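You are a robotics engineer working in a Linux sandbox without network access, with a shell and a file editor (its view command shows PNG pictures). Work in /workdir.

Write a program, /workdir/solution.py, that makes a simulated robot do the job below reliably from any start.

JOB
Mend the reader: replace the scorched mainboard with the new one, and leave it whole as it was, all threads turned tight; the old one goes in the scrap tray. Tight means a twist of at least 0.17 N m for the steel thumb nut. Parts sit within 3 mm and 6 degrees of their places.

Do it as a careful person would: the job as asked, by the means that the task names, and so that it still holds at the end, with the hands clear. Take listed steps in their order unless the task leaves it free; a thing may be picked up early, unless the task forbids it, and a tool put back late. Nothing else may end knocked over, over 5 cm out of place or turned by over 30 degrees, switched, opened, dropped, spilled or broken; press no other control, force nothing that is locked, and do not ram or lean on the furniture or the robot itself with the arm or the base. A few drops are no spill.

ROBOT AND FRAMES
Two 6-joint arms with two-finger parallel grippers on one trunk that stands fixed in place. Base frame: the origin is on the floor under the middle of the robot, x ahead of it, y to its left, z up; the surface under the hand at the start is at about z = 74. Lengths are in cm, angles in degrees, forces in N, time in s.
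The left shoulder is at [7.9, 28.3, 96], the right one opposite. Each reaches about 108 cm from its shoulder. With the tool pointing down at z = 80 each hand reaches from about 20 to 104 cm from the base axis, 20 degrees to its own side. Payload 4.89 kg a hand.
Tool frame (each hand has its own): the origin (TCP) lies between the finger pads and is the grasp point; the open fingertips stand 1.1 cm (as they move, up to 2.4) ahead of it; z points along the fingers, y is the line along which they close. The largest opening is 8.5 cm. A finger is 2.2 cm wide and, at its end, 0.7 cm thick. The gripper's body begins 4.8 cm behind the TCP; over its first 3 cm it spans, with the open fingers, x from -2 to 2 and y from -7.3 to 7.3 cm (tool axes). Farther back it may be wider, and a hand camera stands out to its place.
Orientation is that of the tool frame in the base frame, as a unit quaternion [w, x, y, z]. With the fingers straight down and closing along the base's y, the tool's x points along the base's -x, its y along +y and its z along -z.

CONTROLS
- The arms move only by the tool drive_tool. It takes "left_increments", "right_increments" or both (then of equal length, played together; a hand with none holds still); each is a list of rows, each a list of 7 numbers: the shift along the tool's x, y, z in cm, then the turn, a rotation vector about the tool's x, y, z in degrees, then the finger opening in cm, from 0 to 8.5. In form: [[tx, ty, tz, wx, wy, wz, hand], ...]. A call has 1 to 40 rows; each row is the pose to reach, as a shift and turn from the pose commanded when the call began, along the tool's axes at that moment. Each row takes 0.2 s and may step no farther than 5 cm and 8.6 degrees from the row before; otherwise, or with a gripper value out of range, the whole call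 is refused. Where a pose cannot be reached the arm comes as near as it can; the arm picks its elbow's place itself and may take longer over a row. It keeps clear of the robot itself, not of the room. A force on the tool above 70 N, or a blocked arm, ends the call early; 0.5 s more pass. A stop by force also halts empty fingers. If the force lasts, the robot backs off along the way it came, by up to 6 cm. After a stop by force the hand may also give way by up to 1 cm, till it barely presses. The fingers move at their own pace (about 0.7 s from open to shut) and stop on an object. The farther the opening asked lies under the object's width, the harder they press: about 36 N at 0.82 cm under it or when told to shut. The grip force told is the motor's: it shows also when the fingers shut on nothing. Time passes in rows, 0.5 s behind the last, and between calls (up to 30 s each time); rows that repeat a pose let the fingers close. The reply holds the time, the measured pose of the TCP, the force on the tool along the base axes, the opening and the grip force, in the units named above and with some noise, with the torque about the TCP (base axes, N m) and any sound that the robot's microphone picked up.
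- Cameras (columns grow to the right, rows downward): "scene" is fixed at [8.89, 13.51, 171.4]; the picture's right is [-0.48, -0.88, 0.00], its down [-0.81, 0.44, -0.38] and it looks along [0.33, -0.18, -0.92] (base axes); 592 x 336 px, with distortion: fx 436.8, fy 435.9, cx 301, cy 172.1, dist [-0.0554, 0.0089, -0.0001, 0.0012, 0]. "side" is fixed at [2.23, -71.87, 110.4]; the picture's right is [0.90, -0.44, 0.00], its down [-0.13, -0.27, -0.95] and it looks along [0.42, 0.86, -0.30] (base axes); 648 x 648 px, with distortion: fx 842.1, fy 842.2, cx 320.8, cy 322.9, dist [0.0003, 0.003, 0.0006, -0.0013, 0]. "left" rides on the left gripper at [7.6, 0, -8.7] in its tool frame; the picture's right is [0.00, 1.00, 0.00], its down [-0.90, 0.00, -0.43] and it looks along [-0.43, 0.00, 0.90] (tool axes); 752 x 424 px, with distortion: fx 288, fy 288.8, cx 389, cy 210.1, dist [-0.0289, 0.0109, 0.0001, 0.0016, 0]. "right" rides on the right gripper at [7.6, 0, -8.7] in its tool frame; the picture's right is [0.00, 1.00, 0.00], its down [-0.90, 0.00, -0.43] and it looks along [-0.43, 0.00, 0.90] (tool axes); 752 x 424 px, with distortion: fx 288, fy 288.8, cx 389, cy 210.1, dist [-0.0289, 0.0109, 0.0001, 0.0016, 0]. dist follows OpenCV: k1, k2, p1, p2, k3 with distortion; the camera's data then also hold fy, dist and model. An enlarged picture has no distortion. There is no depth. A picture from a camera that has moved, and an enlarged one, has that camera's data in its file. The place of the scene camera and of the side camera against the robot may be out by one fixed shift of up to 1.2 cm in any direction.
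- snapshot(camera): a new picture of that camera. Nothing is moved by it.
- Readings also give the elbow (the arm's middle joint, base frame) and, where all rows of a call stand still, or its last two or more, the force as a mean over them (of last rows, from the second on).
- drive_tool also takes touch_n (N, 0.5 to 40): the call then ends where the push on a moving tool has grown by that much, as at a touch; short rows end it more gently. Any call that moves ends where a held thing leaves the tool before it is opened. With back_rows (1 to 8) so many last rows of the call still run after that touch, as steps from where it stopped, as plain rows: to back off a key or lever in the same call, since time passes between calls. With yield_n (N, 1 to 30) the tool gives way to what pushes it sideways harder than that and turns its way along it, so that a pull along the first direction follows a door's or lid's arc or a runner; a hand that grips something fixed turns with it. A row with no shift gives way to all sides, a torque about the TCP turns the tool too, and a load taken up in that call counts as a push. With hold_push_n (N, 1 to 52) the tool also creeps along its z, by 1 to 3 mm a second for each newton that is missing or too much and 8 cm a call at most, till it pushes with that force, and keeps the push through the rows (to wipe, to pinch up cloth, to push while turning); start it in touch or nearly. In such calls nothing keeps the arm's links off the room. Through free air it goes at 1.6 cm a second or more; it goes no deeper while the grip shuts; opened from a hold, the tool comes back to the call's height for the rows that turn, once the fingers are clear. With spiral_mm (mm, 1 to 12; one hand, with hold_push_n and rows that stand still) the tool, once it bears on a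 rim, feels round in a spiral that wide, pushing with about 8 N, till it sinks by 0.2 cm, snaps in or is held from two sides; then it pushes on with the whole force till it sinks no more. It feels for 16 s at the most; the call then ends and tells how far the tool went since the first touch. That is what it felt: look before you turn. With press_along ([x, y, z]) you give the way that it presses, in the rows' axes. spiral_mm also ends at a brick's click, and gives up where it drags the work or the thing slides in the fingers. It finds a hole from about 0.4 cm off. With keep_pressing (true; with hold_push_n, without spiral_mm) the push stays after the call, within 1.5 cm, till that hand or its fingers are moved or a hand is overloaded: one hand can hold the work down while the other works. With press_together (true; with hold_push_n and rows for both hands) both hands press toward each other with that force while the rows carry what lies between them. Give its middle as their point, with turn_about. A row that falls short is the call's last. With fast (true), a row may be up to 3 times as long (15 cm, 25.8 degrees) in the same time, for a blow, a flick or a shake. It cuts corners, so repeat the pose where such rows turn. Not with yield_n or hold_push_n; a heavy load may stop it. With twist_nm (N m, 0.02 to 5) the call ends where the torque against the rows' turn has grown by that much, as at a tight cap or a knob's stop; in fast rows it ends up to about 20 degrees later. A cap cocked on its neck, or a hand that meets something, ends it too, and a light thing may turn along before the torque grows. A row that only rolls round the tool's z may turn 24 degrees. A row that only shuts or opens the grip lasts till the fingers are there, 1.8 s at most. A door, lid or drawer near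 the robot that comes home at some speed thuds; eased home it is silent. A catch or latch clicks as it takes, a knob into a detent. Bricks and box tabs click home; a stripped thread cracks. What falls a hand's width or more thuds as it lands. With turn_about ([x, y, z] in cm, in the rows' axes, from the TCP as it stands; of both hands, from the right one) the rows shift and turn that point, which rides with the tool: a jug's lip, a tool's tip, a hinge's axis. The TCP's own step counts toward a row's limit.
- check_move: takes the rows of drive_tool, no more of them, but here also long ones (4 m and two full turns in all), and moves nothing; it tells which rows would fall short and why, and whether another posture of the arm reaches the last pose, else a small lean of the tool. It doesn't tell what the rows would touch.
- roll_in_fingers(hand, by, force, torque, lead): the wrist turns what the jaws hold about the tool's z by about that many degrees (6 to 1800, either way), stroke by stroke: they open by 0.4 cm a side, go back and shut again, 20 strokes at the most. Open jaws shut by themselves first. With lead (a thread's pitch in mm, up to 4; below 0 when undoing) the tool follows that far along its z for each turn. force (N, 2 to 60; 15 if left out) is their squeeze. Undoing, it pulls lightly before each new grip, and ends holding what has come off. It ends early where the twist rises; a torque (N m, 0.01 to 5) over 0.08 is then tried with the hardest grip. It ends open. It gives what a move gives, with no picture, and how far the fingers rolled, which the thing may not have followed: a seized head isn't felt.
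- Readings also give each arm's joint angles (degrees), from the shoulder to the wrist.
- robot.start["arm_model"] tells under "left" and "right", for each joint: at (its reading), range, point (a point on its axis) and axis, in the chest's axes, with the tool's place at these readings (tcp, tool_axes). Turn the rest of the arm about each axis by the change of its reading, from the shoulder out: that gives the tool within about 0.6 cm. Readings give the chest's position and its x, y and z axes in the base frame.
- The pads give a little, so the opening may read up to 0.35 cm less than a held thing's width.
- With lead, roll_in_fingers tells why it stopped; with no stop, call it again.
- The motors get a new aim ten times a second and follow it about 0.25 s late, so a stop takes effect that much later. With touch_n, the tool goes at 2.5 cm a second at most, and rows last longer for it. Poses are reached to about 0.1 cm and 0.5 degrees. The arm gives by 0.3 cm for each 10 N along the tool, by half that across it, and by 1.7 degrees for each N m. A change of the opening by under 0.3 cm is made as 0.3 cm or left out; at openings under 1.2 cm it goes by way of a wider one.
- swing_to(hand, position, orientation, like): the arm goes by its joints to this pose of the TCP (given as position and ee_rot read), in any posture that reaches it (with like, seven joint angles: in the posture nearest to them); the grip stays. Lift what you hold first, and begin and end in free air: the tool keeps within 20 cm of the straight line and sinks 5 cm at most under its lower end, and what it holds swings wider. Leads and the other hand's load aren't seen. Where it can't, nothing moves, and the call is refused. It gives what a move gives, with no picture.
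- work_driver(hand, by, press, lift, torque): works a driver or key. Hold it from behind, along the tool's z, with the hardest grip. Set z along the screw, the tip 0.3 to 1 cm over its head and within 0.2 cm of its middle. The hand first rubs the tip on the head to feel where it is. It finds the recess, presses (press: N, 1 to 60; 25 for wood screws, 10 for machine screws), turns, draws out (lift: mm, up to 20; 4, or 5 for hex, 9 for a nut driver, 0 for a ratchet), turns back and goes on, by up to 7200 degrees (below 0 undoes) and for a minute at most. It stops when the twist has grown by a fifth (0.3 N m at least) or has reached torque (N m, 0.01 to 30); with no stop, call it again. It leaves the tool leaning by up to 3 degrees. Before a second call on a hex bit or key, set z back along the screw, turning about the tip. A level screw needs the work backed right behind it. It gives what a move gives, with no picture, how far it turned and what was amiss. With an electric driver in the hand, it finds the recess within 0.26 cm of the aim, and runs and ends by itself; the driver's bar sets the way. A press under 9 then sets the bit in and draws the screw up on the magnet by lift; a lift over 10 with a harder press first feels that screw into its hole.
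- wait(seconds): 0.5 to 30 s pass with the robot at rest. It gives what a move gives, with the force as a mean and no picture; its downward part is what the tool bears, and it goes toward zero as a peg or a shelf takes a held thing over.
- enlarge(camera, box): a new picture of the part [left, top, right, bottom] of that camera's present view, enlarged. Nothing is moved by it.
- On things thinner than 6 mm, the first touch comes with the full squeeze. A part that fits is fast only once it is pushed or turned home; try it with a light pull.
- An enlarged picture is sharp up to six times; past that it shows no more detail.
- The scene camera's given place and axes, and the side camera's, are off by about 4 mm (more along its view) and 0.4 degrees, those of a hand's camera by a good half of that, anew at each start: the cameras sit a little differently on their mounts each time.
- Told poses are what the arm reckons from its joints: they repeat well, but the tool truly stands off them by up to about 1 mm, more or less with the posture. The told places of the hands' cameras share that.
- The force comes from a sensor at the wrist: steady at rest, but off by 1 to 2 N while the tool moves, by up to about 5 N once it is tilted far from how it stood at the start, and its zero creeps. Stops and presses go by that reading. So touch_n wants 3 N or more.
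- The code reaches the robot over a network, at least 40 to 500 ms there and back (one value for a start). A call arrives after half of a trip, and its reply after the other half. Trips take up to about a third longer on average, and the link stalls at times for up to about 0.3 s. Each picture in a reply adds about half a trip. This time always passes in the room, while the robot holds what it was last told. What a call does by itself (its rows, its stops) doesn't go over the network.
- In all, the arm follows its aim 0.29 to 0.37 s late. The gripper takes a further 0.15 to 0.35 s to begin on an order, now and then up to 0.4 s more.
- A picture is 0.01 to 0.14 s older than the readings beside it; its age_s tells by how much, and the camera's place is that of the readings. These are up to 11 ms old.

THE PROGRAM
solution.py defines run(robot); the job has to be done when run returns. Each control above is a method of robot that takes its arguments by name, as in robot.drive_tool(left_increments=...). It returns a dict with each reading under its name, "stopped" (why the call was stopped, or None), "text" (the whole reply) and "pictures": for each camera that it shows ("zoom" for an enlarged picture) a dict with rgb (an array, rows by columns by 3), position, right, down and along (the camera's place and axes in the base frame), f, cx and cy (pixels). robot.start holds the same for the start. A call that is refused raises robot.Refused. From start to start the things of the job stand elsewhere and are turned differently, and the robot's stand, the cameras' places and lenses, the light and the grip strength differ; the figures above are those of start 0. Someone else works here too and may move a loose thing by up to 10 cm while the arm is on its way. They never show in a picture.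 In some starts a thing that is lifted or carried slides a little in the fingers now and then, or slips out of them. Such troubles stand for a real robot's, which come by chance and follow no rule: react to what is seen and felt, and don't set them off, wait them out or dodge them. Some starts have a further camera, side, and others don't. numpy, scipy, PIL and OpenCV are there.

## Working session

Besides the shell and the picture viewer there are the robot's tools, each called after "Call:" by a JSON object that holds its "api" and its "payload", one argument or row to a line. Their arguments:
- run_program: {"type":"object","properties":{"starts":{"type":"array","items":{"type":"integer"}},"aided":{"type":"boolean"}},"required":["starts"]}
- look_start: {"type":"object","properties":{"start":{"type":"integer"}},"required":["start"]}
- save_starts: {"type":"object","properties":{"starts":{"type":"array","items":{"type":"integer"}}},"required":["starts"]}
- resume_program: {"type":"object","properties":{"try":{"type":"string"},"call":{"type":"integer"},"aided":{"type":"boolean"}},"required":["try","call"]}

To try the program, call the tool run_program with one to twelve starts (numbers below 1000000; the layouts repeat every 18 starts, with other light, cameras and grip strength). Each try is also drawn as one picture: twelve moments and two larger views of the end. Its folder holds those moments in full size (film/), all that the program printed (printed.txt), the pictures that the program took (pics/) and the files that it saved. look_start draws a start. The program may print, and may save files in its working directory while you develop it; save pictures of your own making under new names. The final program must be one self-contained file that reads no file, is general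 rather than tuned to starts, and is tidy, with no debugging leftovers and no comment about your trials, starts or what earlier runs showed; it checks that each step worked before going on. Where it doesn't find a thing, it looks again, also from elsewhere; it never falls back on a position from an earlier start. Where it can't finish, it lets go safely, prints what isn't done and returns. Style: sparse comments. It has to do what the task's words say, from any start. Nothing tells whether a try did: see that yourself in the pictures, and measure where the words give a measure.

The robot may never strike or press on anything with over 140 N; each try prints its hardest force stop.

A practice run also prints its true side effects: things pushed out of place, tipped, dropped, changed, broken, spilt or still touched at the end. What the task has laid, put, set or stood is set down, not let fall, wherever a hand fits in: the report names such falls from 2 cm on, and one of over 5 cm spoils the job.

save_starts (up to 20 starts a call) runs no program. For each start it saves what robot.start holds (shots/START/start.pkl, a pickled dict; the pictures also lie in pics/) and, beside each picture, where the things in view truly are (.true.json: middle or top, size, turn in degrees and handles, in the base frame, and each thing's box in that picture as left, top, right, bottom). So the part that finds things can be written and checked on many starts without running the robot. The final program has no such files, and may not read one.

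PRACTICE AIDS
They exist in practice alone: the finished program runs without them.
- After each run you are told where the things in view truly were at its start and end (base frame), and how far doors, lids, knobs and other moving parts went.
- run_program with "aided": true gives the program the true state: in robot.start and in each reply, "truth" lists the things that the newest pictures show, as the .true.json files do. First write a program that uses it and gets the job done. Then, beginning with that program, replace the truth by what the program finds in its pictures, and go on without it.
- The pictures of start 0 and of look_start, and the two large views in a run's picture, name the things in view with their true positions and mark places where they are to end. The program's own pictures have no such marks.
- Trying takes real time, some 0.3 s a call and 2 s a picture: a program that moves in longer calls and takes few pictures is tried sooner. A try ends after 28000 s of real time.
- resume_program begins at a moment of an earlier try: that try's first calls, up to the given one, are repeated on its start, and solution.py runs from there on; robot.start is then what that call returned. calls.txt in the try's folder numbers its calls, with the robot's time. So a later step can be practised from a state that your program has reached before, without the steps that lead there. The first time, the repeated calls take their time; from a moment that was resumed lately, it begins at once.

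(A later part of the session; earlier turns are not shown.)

```bash
cd /workdir && ls runs/031_start360029 runs/031_start360029/pics | head -100 && cat runs/031_start360029/printed.txt | head -60
```

```text
runs/031_start360029:
calls.txt
film
film.png
pics
printed.txt
solution.py

runs/031_start360029/pics:
000_left.json
000_left.png
000_right.json
000_right.png
000_scene.json
000_scene.png
000_side.json
000_side.png
001_scene.json
001_scene.png
005_scene.json
005_scene.png
006_left.json
006_left.png
007_right.json
007_right.png
010_zoom.json
010_zoom.png
013_zoom.json
013_zoom.png
015_zoom.json
015_zoom.png
018_zoom.json
018_zoom.png
021_zoom.json
021_zoom.png
022_zoom.json
022_zoom.png
024_zoom.json
024_zoom.png
062_zoom.json
062_zoom.png
064_zoom.json
064_zoom.png
074_zoom.json
074_zoom.png
077_zoom.json
077_zoom.png
087_zoom.json
087_zoom.png
089_zoom.json
089_zoom.png
099_zoom.json
099_zoom.png
101_zoom.json
101_zoom.png
111_zoom.json
111_zoom.png
113_zoom.json
113_zoom.png
123_zoom.json
123_zoom.png
125_zoom.json
125_zoom.png
134_zoom.json
134_zoom.png
137_zoom.json
137_zoom.png
146_zoom.json
146_zoom.png
148_zoom.json
148_zoom.png
157_zoom.json
157_zoom.png
160_zoom.json
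160_zoom.png
Trying again: the first thumb nut slipped from the fingers.
Trying again: the first thumb nut had to be drawn into the open.
Trying again: the first thumb nut had to be drawn into the open.
Trying again: the first thumb nut had to be drawn into the open.
Trying again: the first thumb nut had to be drawn into the open.
Trying again: the first thumb nut had to be drawn into the open.
Trying again: the first thumb nut had to be drawn into the open.
Trying again: the first thumb nut had to be drawn into the open.
Trying again: the first thumb nut had to be drawn into the open.
Stopped, as the first thumb nut had to be drawn into the open. Not done: take off the first thumb nut; take off the second thumb nut; take off the cover; take off the clamp bar; put the scorched board in the scrap tray; fit the new board; fit the clamp bar; fit the cover; screw the first thumb nut tight; screw the second thumb nut tight.
```

```bash
cd /workdir/dev && wc -l p*.py && cat p4_job.py
```

```text
   84 p0_head.py
  323 p1_vision.py
  332 p2_parts.py
  275 p3_arm.py
  726 p4_job.py
 1740 total


# ---------------------------------------------------------------- the job

NUT_SEAT, THREAD_TOP, PITCH = 4.0, 4.6, 0.1
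TRAY_FLOOR = 0.4
STROKE = 160.0
TIGHT = 0.25
ATTEMPTS = 10
SLACK = 0.55  # how much higher than planned the fingers may take a part

# pose: the one that the part is taken to have; a makeshift grasp only serves to lay the part down anew
Grasp = namedtuple('Grasp', 'tool pose width cost makeshift')


class Grip:
    """How a flat part is taken by its edges.

    tip and lowest: heights of the fingertips' middle and lower corner over the part's underside;
    across: the tool's yaw to the part's; spare and bite: the opening beyond and under its width;
    play: how far the part may be found out of place in the fingers; edge: the height of its edges.
    """

    def __init__(self, width, tip, lowest, across=0, shifts=(0.0,), makeshifts=(), edge=None, spare=1.2, bite=0.85,
                 yaws=(0, 180), leans=(0, 8, -8, 16, -16, 24, -24), play=(2, 0.15, 1, 0.7, 12, 1.5)):
        self.width, self.spare, self.bite, self.edge, self.play = width, spare, bite, edge, play
        self.open, self.shut, self.makeshifts = width + spare, width - bite, makeshifts
        self.holds = []
        for yaw, lean, shift in product(yaws, leans, shifts + makeshifts):
            rot = pointing_down(across + yaw, lean)
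            point = np.array([shift, 0, max(tip, lowest + 1.1 * abs(rot[2, 0]))])
            cost = abs(lean) / 8 + max(0, -lean) / 16 + 0.3 * abs(shift - shifts[0])
            self.holds.append((frame(point - fingertip(width) * rot[:, 2], rot=rot), cost, shift))

    def grasps(self, part):
        """All grasps; for a part that lies aslant also those with the jaws nearer to level."""
        slant = np.degrees(np.arcsin(part.pose[2, 1]))
        for share in (0, 0.4, 0.7, 0.85, 1) if self.edge and part.astray and abs(slant) > 5 else (0,):
            pose, width = part.pose, self.width
            if share:
                width = width * np.cos(np.radians(share * slant)) + self.edge * abs(np.sin(np.radians(share * slant)))
                low_edge = frame((0, -np.sign(slant) * self.width / 2, self.edge), rot=turn([-share * slant, 0, 0]))
                pose = pose @ low_edge @ frame((0, np.sign(slant) * width / 2, -self.edge))
            for tool, cost, shift in self.holds:
                makeshift = share > 0 or shift in self.makeshifts
                if part.astray or not makeshift:
                    yield Grasp(pose @ tool, pose, width, cost + 2 * makeshift + share, makeshift)


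class NutGrip(Grip):
    def grasps(self, nut):
        """For a nut that has fallen over, grasps from which a lean of the hand turns it toward upright,
        and upright ones that only serve to move it where there is room for that."""
        if tilt(nut.pose) < 20:
            yield from (grasp for grasp in super().grasps(nut) if nut.mount is None or tilt(grasp.tool) > 179)
            return
        middle, axis = apply(nut.pose, UP), nut.pose[:3, 2]
        swing = min(tilt(nut.pose), 78) - 22
        bearings = range(0, 360, 15) if tilt(nut.pose) > 160 else [np.degrees(np.arctan2(axis[1], axis[0]))]
        moves = (180, -22, swing), (0, swing, -22), (0, 0, 0), (180, 0, 0)
        for bearing, (yaw, first, last) in product(bearings, moves):
            rot = pointing_down(bearing + yaw, first)
            tool = frame(middle - (fingertip(self.width) - 0.3) * rot[:, 2], rot=rot)
            pose = frame(middle, rot=rot @ pointing_down(0, last).T) @ frame(-1.1 * UP)
            yield Grasp(tool, pose, self.width, first / 50 + 4 * (first == last), True)


COVER_GRIP = Grip(4.8, 2.3, 2.2, across=90, spare=1.5, play=(0.15, 2, 1, 12, 0.7, 1.5))
BAR_GRIP = Grip(2.6, 0.15, 0.1, shifts=(0.0, 2.2, -2.2, 4.2, -4.2), edge=0.8)
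BOARD_GRIP = Grip(5.6, -0.3, -0.8, shifts=(0.6,), makeshifts=(-0.3, 1.8, 3.0), edge=0.4, bite=0.6)
NUT_GRIP = NutGrip(2.38, 0.5, 0.15, spare=1.1, yaws=range(0, 360, 15), leans=(0, 12, 24),
                   play=(2, 2, 1, 1e-3, 1e-3, 1e-3))
NUT_TCP = 0.5 + fingertip(2.38)


class Thing:
    """seat: where it goes in the housing; mount: where it sits there now, if it does;
    spot: the place kept for it on the table; astray: it fell, or was not where it had been left."""

    def __init__(self, name, shape, grip=None, side='left', seat=None, mount=None):
        self.name, self.shape, self.grip, self.side = name, shape, grip, side
        self.seat, self.mount = seat, mount
        self.pose, self.spot, self.holder = None, None, None
        self.astray, self.misses = False, []

    @property
    def middle(self):
        return apply(self.pose, UP * self.shape.size[2] / 2)


class Job:
    def __init__(self, robot):
        self.robot = robot
        self.housing = Thing('housing', HOUSING)
        self.tray = Thing('scrap tray', TRAY)
        self.rest = Thing('spare rest', REST)
        self.cover = Thing('cover', COVER, COVER_GRIP, seat=frame(UP * 2.0), mount=frame(UP * 2.0))
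        self.bar = Thing('clamp bar', BAR, BAR_GRIP, seat=frame(UP * 2.7), mount=frame(UP * 2.7))
        self.old = Thing('scorched board', BOARD, BOARD_GRIP, 'right', mount=frame(UP * 1.6))
        self.new = Thing('new board', BOARD, BOARD_GRIP, 'right', seat=frame(UP * 1.6))
        self.nuts = [Thing(f'{name} thumb nut', NUT, NUT_GRIP, seat=frame((x, 0, THREAD_TOP)),
                           mount=frame((x, 0, NUT_SEAT))) for name, x in zip(('first', 'second'), STUDS)]
        self.bench = Bench([self.housing, self.tray, self.rest, self.cover, self.bar, self.old, self.new, *self.nuts])
        self.arms = [Arm(robot, side, self.bench) for side in ('left', 'right')]

    # ------------------------------------------------------------ finding things

    def overview(self):
        picture = self.robot.snapshot(camera='scene')['pictures']['scene']
        return View(picture, white_balance(picture['rgb']), screens=self.bench.screens())

    def survey(self):
        self.bench.leaflet = FAR_AWAY
        scenes = [self.overview()]
        self.bench.lay_out(scenes)
        for arm in self.arms:
            arm.rest()
        self.bench.leaflet = FAR_AWAY
        scenes.append(self.overview())
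        self.bench.lay_out(scenes + [arm.look() for arm in self.arms])
        for view in scenes:
            view.screens = self.bench.screens()
        for thing, height in ((self.cover, 2.0), (self.tray, 0.0), (self.new, REST.face)):
            places = [search(view, thing.shape, (68, 0), (44, 42), TABLE + height, 1)[0] for view in scenes]
            thing.pose = max(places, key=lambda place: place[1])[0]
        self.rest.pose = levelled(self.new.pose, TABLE)
        self.place_reader(self.cover.pose)

    def place_reader(self, pose):
        self.housing.pose = levelled(pose, TABLE)
        for thing in self.bench.things:
            if thing.mount is not None:
                thing.pose = self.housing.pose @ thing.mount

    def floor_under(self, nut, point):
        if min(apart(frame(point), self.housing.pose @ other.seat) for other in self.nuts) < 0.7:
            return TABLE + (nut.seat if nut.mount is None else nut.mount)[2, 3]
        return self.bench.ground(point, nut)

    def stray_nut(self, arm, nut, foot):
        """Look at the nut from two sides, and find it on whatever turns out to lie under it."""
        foot = np.array([*foot[:2], max(foot[2], self.floor_under(nut, foot))])
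        views = []
        while len(views) < 2:
            if views:
                yaw = tool_yaw(arm.pose) - 100 * np.sign(arm.wrist_angle(arm.pose))
                arm.go_and_see(NUT, frame(foot), pointing_down(yaw))
            views.append(arm.look(foot + NUT.corners * [2, 2, 1]))
            views[-1].screens += self.bench.screens(nut)
            for _ in range(3):
                pose = fallen_nut(views, foot)
                if pose is None:
                    return None
                middle, supposed = apply(pose, UP), foot[2]
                floor = self.floor_under(nut, middle)
                foot = views[-1].along_ray(middle, middle[2] + floor - supposed) * [1, 1, 0] + UP * floor
                if abs(floor - supposed) < 0.05:
                    break
        return level_pose(views[-1], NUT, pose) if tilt(pose) < 1 else pose

    def measure(self, arm, thing, guess, anyhow=False):
        """The thing's pose from an enlarged picture, or None if it is not about where it was guessed."""
        if thing.shape is NUT and anyhow:
            return self.stray_nut(arm, thing, guess[:3, 3])
        margin = 1.3 if anyhow or thing is self.tray else 1.1
        view = arm.look(apply(guess, thing.shape.corners * [margin, margin, 1]))
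        if thing is self.tray:
            guess = search(view, TRAY, guess[:3, 3], 3, TABLE, 1)[0][0]
        if thing.shape is BAR and anyhow:
            return fallen_bar(view, guess)
        pose = level_pose(view, thing.shape, guess) if thing.shape is NUT or thing.grip is None else None
        if pose is None and thing.shape is not NUT:
            pose = lying_pose(view, thing.shape, guess, anyhow)
        if pose is None or thing.shape is BOARD and is_scorched(view, pose) != (thing is self.old):
            return None
        return levelled(pose, TABLE) if thing.grip is None else pose

    def wider_views(self, arm):
        home = arm.pose
        yield arm.look(), 14
        for way in ((0, 0), (-10, 0), (0, 12), (0, -12), (10, 0)):
            pose = arm.pulled_in(shifted(home, (*way, 0 if arm.load else 12)))
            if arm.room(pose) > 2:
                arm.travel(pose)
                yield arm.look(), 26
            if way == (0, 0):
                yield self.overview(), 30
        arm.rest()
        yield self.overview(), 44

    def guesses(self, arm, thing):
        last = thing.pose
        yield last
        thing.astray = thing.grip is not None
        heights = [TABLE] if thing.grip is None else TABLE + np.array([0.0, 2.0, 4.0, 5.6])
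        tried = []
        for view, radius in self.wider_views(arm):
            if thing.shape is NUT:
                view.screens += self.bench.screens(thing)
            places = [place for z in heights for place in search(view, thing.shape, last[:3, 3], radius, z)]
            places = [(pose, score - apart(pose, last) / 200) for pose, score in places if score > 0.33
                      and self.bench.could_bear(thing, pose) and not self.bench.is_other_nut(thing, pose)]
            for pose, _ in sorted(places, key=lambda place: -place[1])[:3]:
                turns = np.round(wrap(heading(last) - heading(pose)) / thing.shape.period)
                pose = pose @ frame(yaw=turns * thing.shape.period)
                if sum(apart(pose, earlier) < 2 for earlier in tried) < 2:
                    tried.append(pose)
                    yield pose

    def find(self, arm, thing, rot):
        """Look at the thing where it was last seen, and failing that farther and farther around."""
        if thing.shape is NUT and tilt(thing.pose) > 1:
            thing.pose = frame(apply(thing.pose, UP) - UP)
        last = thing.pose
        for guess in self.guesses(arm, thing):
            turned = turn(UP * (heading(guess) - heading(last))) @ rot
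            if not arm.go_and_see(thing.shape, guess, turned):
                continue
            pose = self.measure(arm, thing, guess, thing.astray)
            if pose is not None and not self.bench.is_other_nut(thing, pose):
                thing.pose, thing.astray = pose, thing.astray and thing.mount is None
                return
        raise Trouble(f'the {thing.name} was not found')

    def calibrate(self, arm, thing):
        views = []
        for wrist, aside, higher in ((90, 0, 0), (0, 4, 0), (0, -4, 7), (-90, 0, 0)):
            rot = arm.with_wrist_at(frame(thing.pose[:3, 3], rot=DOWN), wrist)[:3, :3]
            if arm.go_and_see(thing.shape, shifted(thing.pose, rot[:, 1] * aside + UP * higher), rot):
                views.append(arm.look(apply(thing.pose, thing.shape.corners * [1.1, 1.1, 1])))
        if len(views) < 3:
            raise Trouble(f'the {arm.side} camera cannot get round the {thing.name}')
        height = 0.0 if thing.seat is None else thing.seat[2, 3]
        mount, pose, share = fit_mount(views, thing.shape, levelled(thing.pose, TABLE + height))
        if share < 0.55:
            raise Trouble(f'the {arm.side} camera could not be checked against the {thing.name}')
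        arm.mount, arm.calibrated, thing.pose = mount, True, pose

    def find_reader(self, arm, rot):
        outside = self.housing if self.cover.mount is None else self.cover
        self.find(arm, outside, rot)
        if not arm.calibrated:
            self.calibrate(arm, outside)
        pose = outside.pose
        if outside is self.cover and abs(pose[2, 3] - TABLE - self.cover.seat[2, 3]) > 1.5:
            self.cover.mount, self.cover.astray = None, True
            return
        self.place_reader(pose)
        outside.pose = pose

    def orient_boards(self, arm):
        """The yellow key in the housing tells which way round the boards go."""
        view = arm.look(apply(self.housing.pose, HOUSING.corners))
        key = plane_grid((-2.8, 1.7), (0.6, 0.3), 0.15, 2.6)
        yellow = [view.classes_at(apply(pose, key))['yellow'].mean() for pose in both_ways(self.housing.pose)]
        self.new.seat = self.old.mount = frame(UP * self.new.seat[2, 3], 180 * int(np.argmax(yellow)))
        self.place_reader(self.housing.pose)

    def locate(self, arm, part, rot):
        if not arm.calibrated or part.mount is not None:
            self.find_reader(arm, rot)
        if part.mount is not None:
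            if part is self.cover:
                return
            if part is self.old:
                self.orient_boards(arm)
            pose = self.measure(arm, part, part.pose)
            if pose is not None:
                part.pose = pose
                return
        self.find(arm, part, rot)
        if part.mount is not None and apart(part.pose, self.housing.pose @ part.mount) > 1.0:
            part.mount, part.astray = None, True
        if part is self.new and not part.astray and abs(part.pose[2, 3] - TABLE - REST.face) < 0.2:
            self.rest.pose = levelled(part.pose, TABLE)

    def gauge(self, arm):
        """Measure how the load lies in the fingers, against another background if need be."""
        part, way = arm.load, -np.sign(arm.wrist_angle(arm.pose))
        for turned in (0, 40, 40):
            if turned:
                arm.travel(arm.with_wrist_at(arm.pose, arm.wrist_angle(arm.pose) + way * turned))
            view = arm.look(apply(arm.pose @ arm.hold, part.shape.corners * [1.15, 1.15, 1]), at_load=True)
            pose, share = best_fit(view, part.shape, view.tool @ arm.hold, part.grip.play)
            if share > (0.8 if part.shape.slender else 0.6):
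                arm.hold = inverse(view.tool) @ pose
< truncated lines 293-395 >
...    arm.opening = arm.free_opening = part.grip.open
        self.locate(arm, part, pointing_down(tool_yaw(grasp.tool)))
        return arm

    def reach_round(self, arm, part, goals):
        """Bring the open fingers down round the part, with a last look just above it."""
        grasp = self.choose(part, goals(), [arm])[1]
        if arm.stretch(grasp.tool) > REACH + 0.3 or arm.room(grasp.tool) < -1:
            raise Trouble(f'the {part.name} is out of reach')
        arm.opening = arm.free_opening = grasp.width + part.grip.spare
        jaws = grasp.tool[:3, 1]
        height = part.shape.size[2] + 3.2 - (grasp.tool[2, 3] - grasp.pose[2, 3]) + 5 * abs(jaws[2])
        above = (max(height, 1.8) + 2 * grasp.makeshift) * (UP - jaws[2] * jaws)
        hover = shifted(grasp.tool, above)
        arm.travel(hover)
        blocked = arm.pose[2, 3] > hover[2, 3] + 0.3 and arm.feel(hover, 0.45, 5)
        if not blocked and not grasp.makeshift:
            pose = self.measure(arm, part, part.pose)
            if pose is None or apart(pose, part.pose) > 1.0:
                raise Trouble(f'the {part.name} is no longer where it was')
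            grasp = grasp._replace(tool=pose @ inverse(part.pose) @ grasp.tool, pose=pose)
            part.pose = pose
        if not blocked:
            tool = self.over_floor(part, grasp.tool, grasp.width)
            arm.align(shifted(tool, above))
            blocked = arm.feel(tool, 0.25, 5) and arm.pose[2, 3] > grasp.tool[2, 3] + SLACK
        if blocked:
            part.misses.append(grasp.tool @ frame(UP * 2))
            raise Trouble(f'the fingers met something on the way to the {part.name}')
        return grasp

    def drag(self, arm, part, top, way):
        """Set the shut fingertips on top of a part and draw it along."""
        rots = [pointing_down(yaw, lean) for lean in (0, 20) for yaw in range(0, 360, 15)]
        tool = min((frame(top - fingertip(0) * rot[:, 2], rot=rot) for rot in rots),
                   key=lambda tool: self.crowding(part, tool, 0) + self.strain(arm, part.pose, tool))
        arm.opening = arm.free_opening = 0.0
        arm.travel(tool)
        arm.feel(raised(tool, -1.0), 0.3, 4)
        arm.follow(arm.course(arm.pose, shifted(arm.pose, 2.5 * way), 0.2), **arm.press_options(5))
        part.pose, part.misses = shifted(part.pose, 2 * way), []

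    def make_graspable(self, arm, part, goals):
        """Tip over a bar that stands on edge, and slide a part that the fingers cannot get round into the open."""
        way = self.bench.way_out(part)
        if part.shape is BAR and tilt(part.pose) > 89:
            side = part.pose[:3, 2]
            inland = (self.housing.pose[:3, 3] - part.middle) if way is None else way
            self.drag(arm, part, part.middle + UP * BAR.size[1], side * np.copysign(1, side @ inland))
            part.pose = levelled(part.pose, TABLE)
            raise Trouble(f'the {part.name} had to be tipped over')
        grasp = self.choose(part, goals(), [arm])[1]
        hemmed_in = self.sinking(part, grasp.tool, grasp.width, 0.1) > SLACK + 0.2 or arm.room(grasp.tool) < -1
        if way is not None and (hemmed_in or len(part.misses) > 2):
            self.drag(arm, part, part.middle + UP * part.shape.size[2] / 2 + 0.3 * way, way)
            raise Trouble(f'the {part.name} had to be drawn into the open')

    def pick(self, arm, part, goals):
        if part.astray:
            self.make_graspable(arm, part, goals)
        grasp = self.reach_round(arm, part, goals)
        if part.shape is NUT and part.mount is not None:
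            self.unscrew(arm, part)
            grasp = grasp._replace(pose=part.pose)
        else:
            arm.set_fingers(grasp.width - part.grip.bite)
            if not arm.grips(grasp.width, part.grip.width):
                part.misses.append(grasp.tool @ frame(UP * 2))
                raise Trouble(f'the fingers did not get hold of the {part.name}')
        mount, part.mount, part.holder, part.astray = part.mount, None, arm, grasp.makeshift
        arm.load, arm.hold = part, inverse(arm.pose) @ grasp.pose
        if arm.feel(arm.lifted(arm.pose), 0.4, 7):
            arm.let_go()
            part.mount = part.seat if part.shape is NUT else mount
            part.misses.append(grasp.tool @ frame(UP * 2))
            raise Trouble(f'the {part.name} did not come away')

    def release(self, arm):
        opening = arm.load.grip.open
        arm.let_go()
        arm.set_fingers(opening)
        arm.travel(arm.pose)

    def set_down(self, arm, goal):
        part = arm.load
        tool = self.over_floor(part, goal @ inverse(arm.hold), part.grip.width)
        doubt = 2.5 if part.astray else 0.8
        arm.travel(tool)
        if arm.room(tool) < 0 or arm.feel(raised(tool, doubt), 0.35, 5) or not arm.feel(raised(tool, -doubt), 0.12, 4):
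            self.bench.free &= part.shape.distance(goal, self.bench.cells) > 0
            part.spot = None
            raise Trouble(f'the {part.name} did not meet a level place')
        self.release(arm)
        part.pose = goal

    def park(self, part):
        def put(arm):
            goal = self.parking_pose(arm)
            arm.go_and_see(part.shape, goal, (goal @ inverse(arm.hold))[:3, :3])
            self.gauge(arm)
            self.bench.note_free_table(arm.look())
            if (~self.bench.free[part.shape.distance(goal, self.bench.cells) < 1.0]).sum() > 2:
                part.spot = None
                raise Trouble(f'the place for the {part.name} is not free')
            self.set_down(arm, goal)
            return True

        def done():
            room = min(other.shape.distance(other.pose, apply(part.pose, part.shape.corners)).min()
                       for other in self.bench.others(part))
            return part.mount is None and part.pose[2, 3] < TABLE + 0.3 and tilt(part.pose) < 2 and room > 3

        self.transfer(part, list, put, done)
        part.spot = None

    def scrap(self, part):
        def goals():
            return both_ways(self.place_in_tray())

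        def put(arm):
            goal, _ = self.best_goal(arm, part, arm.hold, goals(), arm.pose)
            self.find(arm, self.tray, (goal @ inverse(arm.hold))[:3, :3])
            self.gauge(arm)
            self.set_down(arm, self.best_goal(arm, part, arm.hold, goals(), arm.pose)[0])

        def done():
            inside = abs(apply(inverse(self.tray.pose) @ part.pose, BOARD.corners)) < (7.6, 5.4, 1.5)
            return inside.all() and (not part.astray or len(part.misses) > 2)

        self.transfer(part, goals, put, done)

    def fit(self, part):
        def goals():
            return [self.housing.pose @ part.seat]

        def tool_at_seat(arm):
            return self.best_goal(arm, part, arm.hold, goals(), arm.pose)[0] @ inverse(arm.hold)

        def put(arm):
            self.find_reader(arm, tool_at_seat(arm)[:3, :3])
            self.gauge(arm)
            self.insert(arm, tool_at_seat(arm))

        def done():
            off = inverse(goals()[0]) @ part.pose
            if part.shape is NUT:
                return part.mount is not None and apart(off, np.eye(4)) < 0.3
            return (apart(off, np.eye(4)) < 0.25 and abs(off[2, 3]) < 0.2
                    and tilt(off) < 1.6 and abs(heading(off)) < 4)

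        self.transfer(part, goals, put, done)
        part.mount = part.seat

    def insert(self, arm, tool):
        part = arm.load
        if arm.stretch(arm.lifted(tool)) > REACH + 0.3:
            raise Trouble(f'the reader is out of reach with the {part.name}')
        arm.travel(tool)
        arm.align(arm.lifted(tool))
        if not arm.feel(raised(tool, -0.7), 0.15, 5):
            raise Trouble(f'the {part.name} did not meet its seat')
        for radius in (0.08, 0.16, 0.26):
            if arm.pose[2, 3] > tool[2, 3] + 0.26:
                self.wiggle(arm, radius)
        if arm.pose[2, 3] > tool[2, 3] + 0.3:
            raise Trouble(f'the {part.name} did not go down into its place')
        self.release(arm)
        part.mount, part.pose = part.seat, self.housing.pose @ part.seat

    def wiggle(self, arm, radius):
        poses = []
        for angle in np.linspace(0, 4 * np.pi, 25)[1:]:
            size = radius * min(np.sin(angle / 4) * 2, 1)
            at = arm.pose[:3, 3] + size * np.array([np.cos(angle), np.sin(angle), 0])
            poses.append(frame(at, rot=turn(UP * 5 * size * np.sin(1.5 * angle)) @ arm.pose[:3, :3]))
        arm.follow(poses, **arm.press_options(8))

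    def withdraw(self):
        for arm in self.arms:
            if not arm.load and arm.opening < arm.free_opening:
                arm.set_fingers(arm.free_opening)
            arm.travel(arm.pose)

    def lay_aside(self, arm):
        part = arm.load
        part.astray, part.spot = True, None
        self.set_down(arm, self.parking_pose(arm))
        part.spot = None

    def persist(self, step):
        """Repeat a step till it tells that it is done."""
        troubles = 0
        for _ in range(3 * ATTEMPTS):
            try:
                if troubles:
                    self.withdraw()
                if step(troubles):
                    return
            except (Trouble, ValueError) as trouble:
                troubles += 1
                if troubles == ATTEMPTS:
                    raise Failure(trouble)
                print(f'Trying again: {trouble}.')
        raise Failure('the part did not stay where it was put')

    def transfer(self, part, goals, put, done):
        def step(troubles):
            if part.holder and (part.astray or troubles % 3 == 2):
                self.lay_aside(part.holder)
            if not part.holder:
                arm = self.look_at(part, goals)
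                if done():
                    return True
                self.pick(arm, part, goals)
            return not part.astray and put(part.holder)

        self.persist(step)
        part.astray, part.misses = False, []

    # ------------------------------------------------------------ the thumb nuts

    def regrip(self, arm, nut, wrist):
        """Open, roll to this wrist angle and shut again on the nut."""
        angle = arm.wrist_angle(arm.pose) - wrist
        sink = arm.pose[2, 3] - (TABLE + nut.mount[2, 3] + NUT_TCP)
        count = int(abs(angle) / 23.5) + 1
        shares = [0] + [k / count for k in range(1, count + 1)] + [1, 1]
        rows = [[0, 0, sink * share, 0, 0, angle * share, NUT_GRIP.open] for share in shares]
        rows[-1][6] = arm.opening = NUT_GRIP.shut
        arm.drive(rows)
        if not arm.grips(NUT_GRIP.width, NUT_GRIP.width):
            raise Trouble(f'the fingers did not get hold of the {nut.name}')

    @staticmethod
    def note_turn(nut, angle):
        """Keep count of where the nut stands on its thread."""
        height = np.clip(nut.mount[2, 3] - PITCH * angle / 360, NUT_SEAT, THREAD_TOP)
        nut.mount = frame((*nut.seat[:2, 3], height))

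    def unscrew(self, arm, nut):
        self.regrip(arm, nut, -STROKE)
        arm.roll(-35, 2.5, **arm.press_options(10))
        for _ in range(11):
            self.regrip(arm, nut, -STROKE)
            arm.roll(-2 * STROKE, 23.5, -PITCH * 2 * STROKE / 360)
            self.note_turn(nut, -2 * STROKE)
            if nut.mount[2, 3] > THREAD_TOP - 0.1 and not arm.feel(raised(arm.pose, 0.5), 0.1, 3):
                nut.pose = frame(arm.pose[:3, 3] - UP * NUT_TCP)
                return
        raise Trouble(f'the {nut.name} did not come off')

    def turn_tight(self, arm, nut):
        """Turn in small steps and read the twist at rest, bearing down so that the housing stays put."""
        arm.set_fingers(NUT_GRIP.open)
        slack = arm.twist
        self.regrip(arm, nut, arm.wrist_angle(arm.pose) % 90)
        twists = [0.0]
        while len(twists) < 25 and arm.pose[2, 3] > TABLE + nut.mount[2, 3] + NUT_TCP - 0.35:
            arm.roll(2, 2, GIVE * (np.clip(60 * twists[-1], 3, 10) - arm.push))
            twists.append(arm.twist - slack)
            if min(twists[-2:]) > TIGHT:
                return True
        return np.sort(twists)[-3:].min() > TIGHT - 0.04

    def screw_down(self, arm, nut):
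        """Tell whether the nut became tight within the turns that its thread has."""
        for _ in range(11):
            self.regrip(arm, nut, STROKE)
            step = 23.5 if nut.mount[2, 3] > NUT_SEAT + 0.2 else 9.0
            met = arm.roll(2 * STROKE, step, twist_nm=0.1, **arm.press_options(4))
            self.note_turn(nut, STROKE - arm.wrist_angle(arm.pose))
            if met and self.turn_tight(arm, nut):
                return nut.mount[2, 3] < NUT_SEAT + 0.2
        return False

    def fasten(self, nut):
        def goals():
            return [nut.pose]

        def step(troubles):
            if nut.mount is None:
                self.fit(nut)
            arm = self.look_at(nut, goals)
            if nut.mount is None:
                return False
            self.reach_round(arm, nut, goals)
            tight = self.screw_down(arm, nut)
            self.withdraw()
            if not tight:
                self.park(nut)
                raise Trouble(f'the {nut.name} did not run down its thread to the cover')
            return True

        self.persist(step)

    # ------------------------------------------------------------ the whole

    def prepare(self):
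        def step(troubles):
            self.survey()
            for part in (self.cover, self.bar, *self.nuts):
                self.reserve_spot(part)
            return True

        self.persist(step)

    def steps(self):
        taken_off = (*self.nuts, self.cover, self.bar)
        return ([('find the parts', self.prepare)]
                + [(f'take off the {part.name}', partial(self.park, part)) for part in taken_off]
                + [('put the scorched board in the scrap tray', partial(self.scrap, self.old))]
                + [(f'fit the {part.name}', partial(self.fit, part)) for part in (self.new, self.bar, self.cover)]
                + [(f'screw the {nut.name} tight', partial(self.fasten, nut)) for nut in self.nuts])

    def stand_clear(self):
        for arm in self.arms:
            for _ in range(3):
                try:
                    self.withdraw()
                    if arm.load:
                        self.lay_aside(arm)
                    arm.rest()
                    break
                except Trouble as trouble:
                    print(f'While clearing the {arm.side} hand: {trouble}.')


def run(robot):
    job = Job(robot)
    steps = job.steps()
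    try:
        while steps:
            steps[0][1]()
            steps.pop(0)
        print('The reader is mended: new board in, both nuts tight, the old board in the scrap tray.')
    except (Failure, robot.Refused) as failure:
        print(f'Stopped, as {failure}. Not done: ' + '; '.join(name for name, _ in steps) + '.')
    job.stand_clear()
```

```bash
cd /workdir/dev && sed -n 288,400p p4_job.py
```

```text
        raise Trouble(f'the {part.name} could not be made out in the fingers')

    # ------------------------------------------------------------ choosing grips and places

    def sinking(self, part, tool, width, margin):
        """How far the hand would stand in the table or in other things."""
        points = apply(tool, hand_points(width, width + part.grip.spare))
        return max(0.0, (self.bench.ground(points, part, margin) - points[:, 2]).max() + 0.08)

    def over_floor(self, part, tool, width):
        return raised(tool, min(self.sinking(part, tool, width, 0.1), SLACK))

    def crowding(self, part, tool, width):
        hard, near = (self.sinking(part, tool, width, margin) for margin in (0.1, 0.5))
        return 2 * min(hard, SLACK) + 20 * np.sqrt(max(0.0, hard - SLACK)) + min(near - hard, 1.5)

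    def strain(self, arm, pose, tool):
        """What speaks against holding a part in this pose and lifting it from there."""
        high = raised(tool, max(0.0, TABLE + 6.8 - pose[2, 3]))
        wrist_range = WRIST_RANGE - 10 - 60 * (1 + tool[2, 2])
        return (10 * max(0, arm.stretch(high) - REACH + 0.1) + 2 * max(0, 3 - min(arm.room(tool), arm.room(high)))
                + max(0, abs(arm.wrist_angle(tool)) - wrist_range))

    def best_goal(self, arm, part, hold, goals, start):
        """The least awkward of the goals for this hold, and its cost."""
        if part.shape is NUT:
            goals = [goal @ frame(yaw=yaw) for goal in goals for yaw in range(0, 360, 30)]
        tools = [goal @ inverse(hold) for goal in goals]
        costs = [self.strain(arm, goal, tool) + abs(arm.wrist_angle(tool) - arm.wrist_angle(start)) / 200
                 + max(0.0, self.crowding(part, tool, part.grip.width) - 2 * SLACK) for goal, tool in zip(goals, tools)]
        return goals[int(np.argmin(costs))], min(costs)

    def choose(self, part, goals, arms):
        """The arm and the grasp that suit the part's place and one of its goals best."""
        options = []
        for grasp in part.grip.grasps(part):
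            tip = grasp.tool @ frame(UP * 2)
            misses = sum(np.linalg.norm(miss[:3, 3] - tip[:3, 3]) < 0.8 and abs(miss[:3, 1] @ tip[:3, 1]) > 0.997
                         for miss in part.misses)
            cost = grasp.cost + 6 * misses + self.crowding(part, grasp.tool, grasp.width)
            for arm in arms:
                roll = abs(arm.wrist_angle(grasp.tool) - arm.wrist_angle(arm.pose))
                effort = 2.5 * (arm.side != part.side) + self.strain(arm, grasp.pose, grasp.tool) + roll / 300
                options.append((cost + effort, arm, grasp))
        best = np.inf, None, None
        for cost, arm, grasp in sorted(options, key=lambda option: option[0]):
            if cost < best[0] and goals and not grasp.makeshift:
                cost += self.best_goal(arm, part, inverse(grasp.tool) @ grasp.pose, goals, grasp.tool)[1]
            if cost < best[0]:
                best = cost, arm, grasp
        return best[1:]

    def free_spot(self, part, yaw, clearance):
        arm = part.holder or self.choose(part, [], self.arms)[0]
        hold = arm.hold if part.holder and part.shape is not NUT else inverse(part.grip.holds[0][0])
        cells, room = self.bench.cells, self.bench.elbow_room(part, yaw)
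        way = cells - self.housing.pose[:3, 3]
        merit = np.minimum(room, 9) - 0.1 * np.linalg.norm(way, axis=-1) - 2.5 * (way[..., 1] * arm.sign < 0)
        merit -= 0.6 * np.maximum(cells[..., 1] - WALL + 27, 0)
        merit -= 0.4 * np.maximum(np.linalg.norm(cells - arm.shoulder, axis=-1) - REACH - 3, 0)
        behind = apply(inverse(self.bench.leaflet), cells)[..., 1] > 4
        merit[(room < min(2, clearance / 2)) | behind | (cells[..., 0] < 30) | (cells[..., 1] < -28)] = -np.inf
        for index in np.argsort(-merit, axis=None)[:np.isfinite(merit).sum()]:
            spot = frame(cells.reshape(-1, 3)[index], yaw)
            tools = [raised(pose, 2) @ inverse(hold) for pose in both_ways(spot)]
            fits = [min(30, 9 * clearance) < arm.stretch(tool) < REACH - 4 and arm.room(tool) > clearance
                    for tool in tools]
            if all(fits) or clearance < 5 and any(fits):
                return spot
        return None

    def reserve_spot(self, part):
        """Find the part a place on the table; if room is short, one that was kept for another, or a tight one."""
        for clearance in (12 if part.astray else 5, 5, 2.5):
            for turned in (0, 90, 45, -45):
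                part.spot = self.free_spot(part, heading(part.pose) + turned, clearance)
                if part.spot is not None:
                    return
            for other in self.bench.things:
                other.spot = None
        if part.shape is not BOARD:
            raise Trouble(f'there is no free place for the {part.name}')
        part.spot = raised(self.rest.pose, REST.face) if part is self.new else self.place_in_tray()

    def place_in_tray(self):
        return levelled(self.tray.pose, TABLE + TRAY_FLOOR) @ frame(yaw=90)

    def parking_pose(self, arm):
        part = arm.load
        part.pose = arm.pose @ arm.hold
        if part.spot is None or self.best_goal(arm, part, arm.hold, both_ways(part.spot), arm.pose)[1] > 3:
            self.reserve_spot(part)
        return self.best_goal(arm, part, arm.hold, both_ways(part.spot), arm.pose)[0]

    # ------------------------------------------------------------ taking and laying down

    def look_at(self, part, goals):
        arm, grasp = self.choose(part, goals(), self.arms)
        for other in self.arms:
            if other is not arm:
                other.rest()
        arm.opening = arm.free_opening = part.grip.open
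        self.locate(arm, part, pointing_down(tool_yaw(grasp.tool)))
        return arm

    def reach_round(self, arm, part, goals):
        """Bring the open fingers down round the part, with a last look just above it."""
        grasp = self.choose(part, goals(), [arm])[1]
        if arm.stretch(grasp.tool) > REACH + 0.3 or arm.room(grasp.tool) < -1:
            raise Trouble(f'the {part.name} is out of reach')
        arm.opening = arm.free_opening = grasp.width + part.grip.spare
        jaws = grasp.tool[:3, 1]
        height = part.shape.size[2] + 3.2 - (grasp.tool[2, 3] - grasp.pose[2, 3]) + 5 * abs(jaws[2])
```

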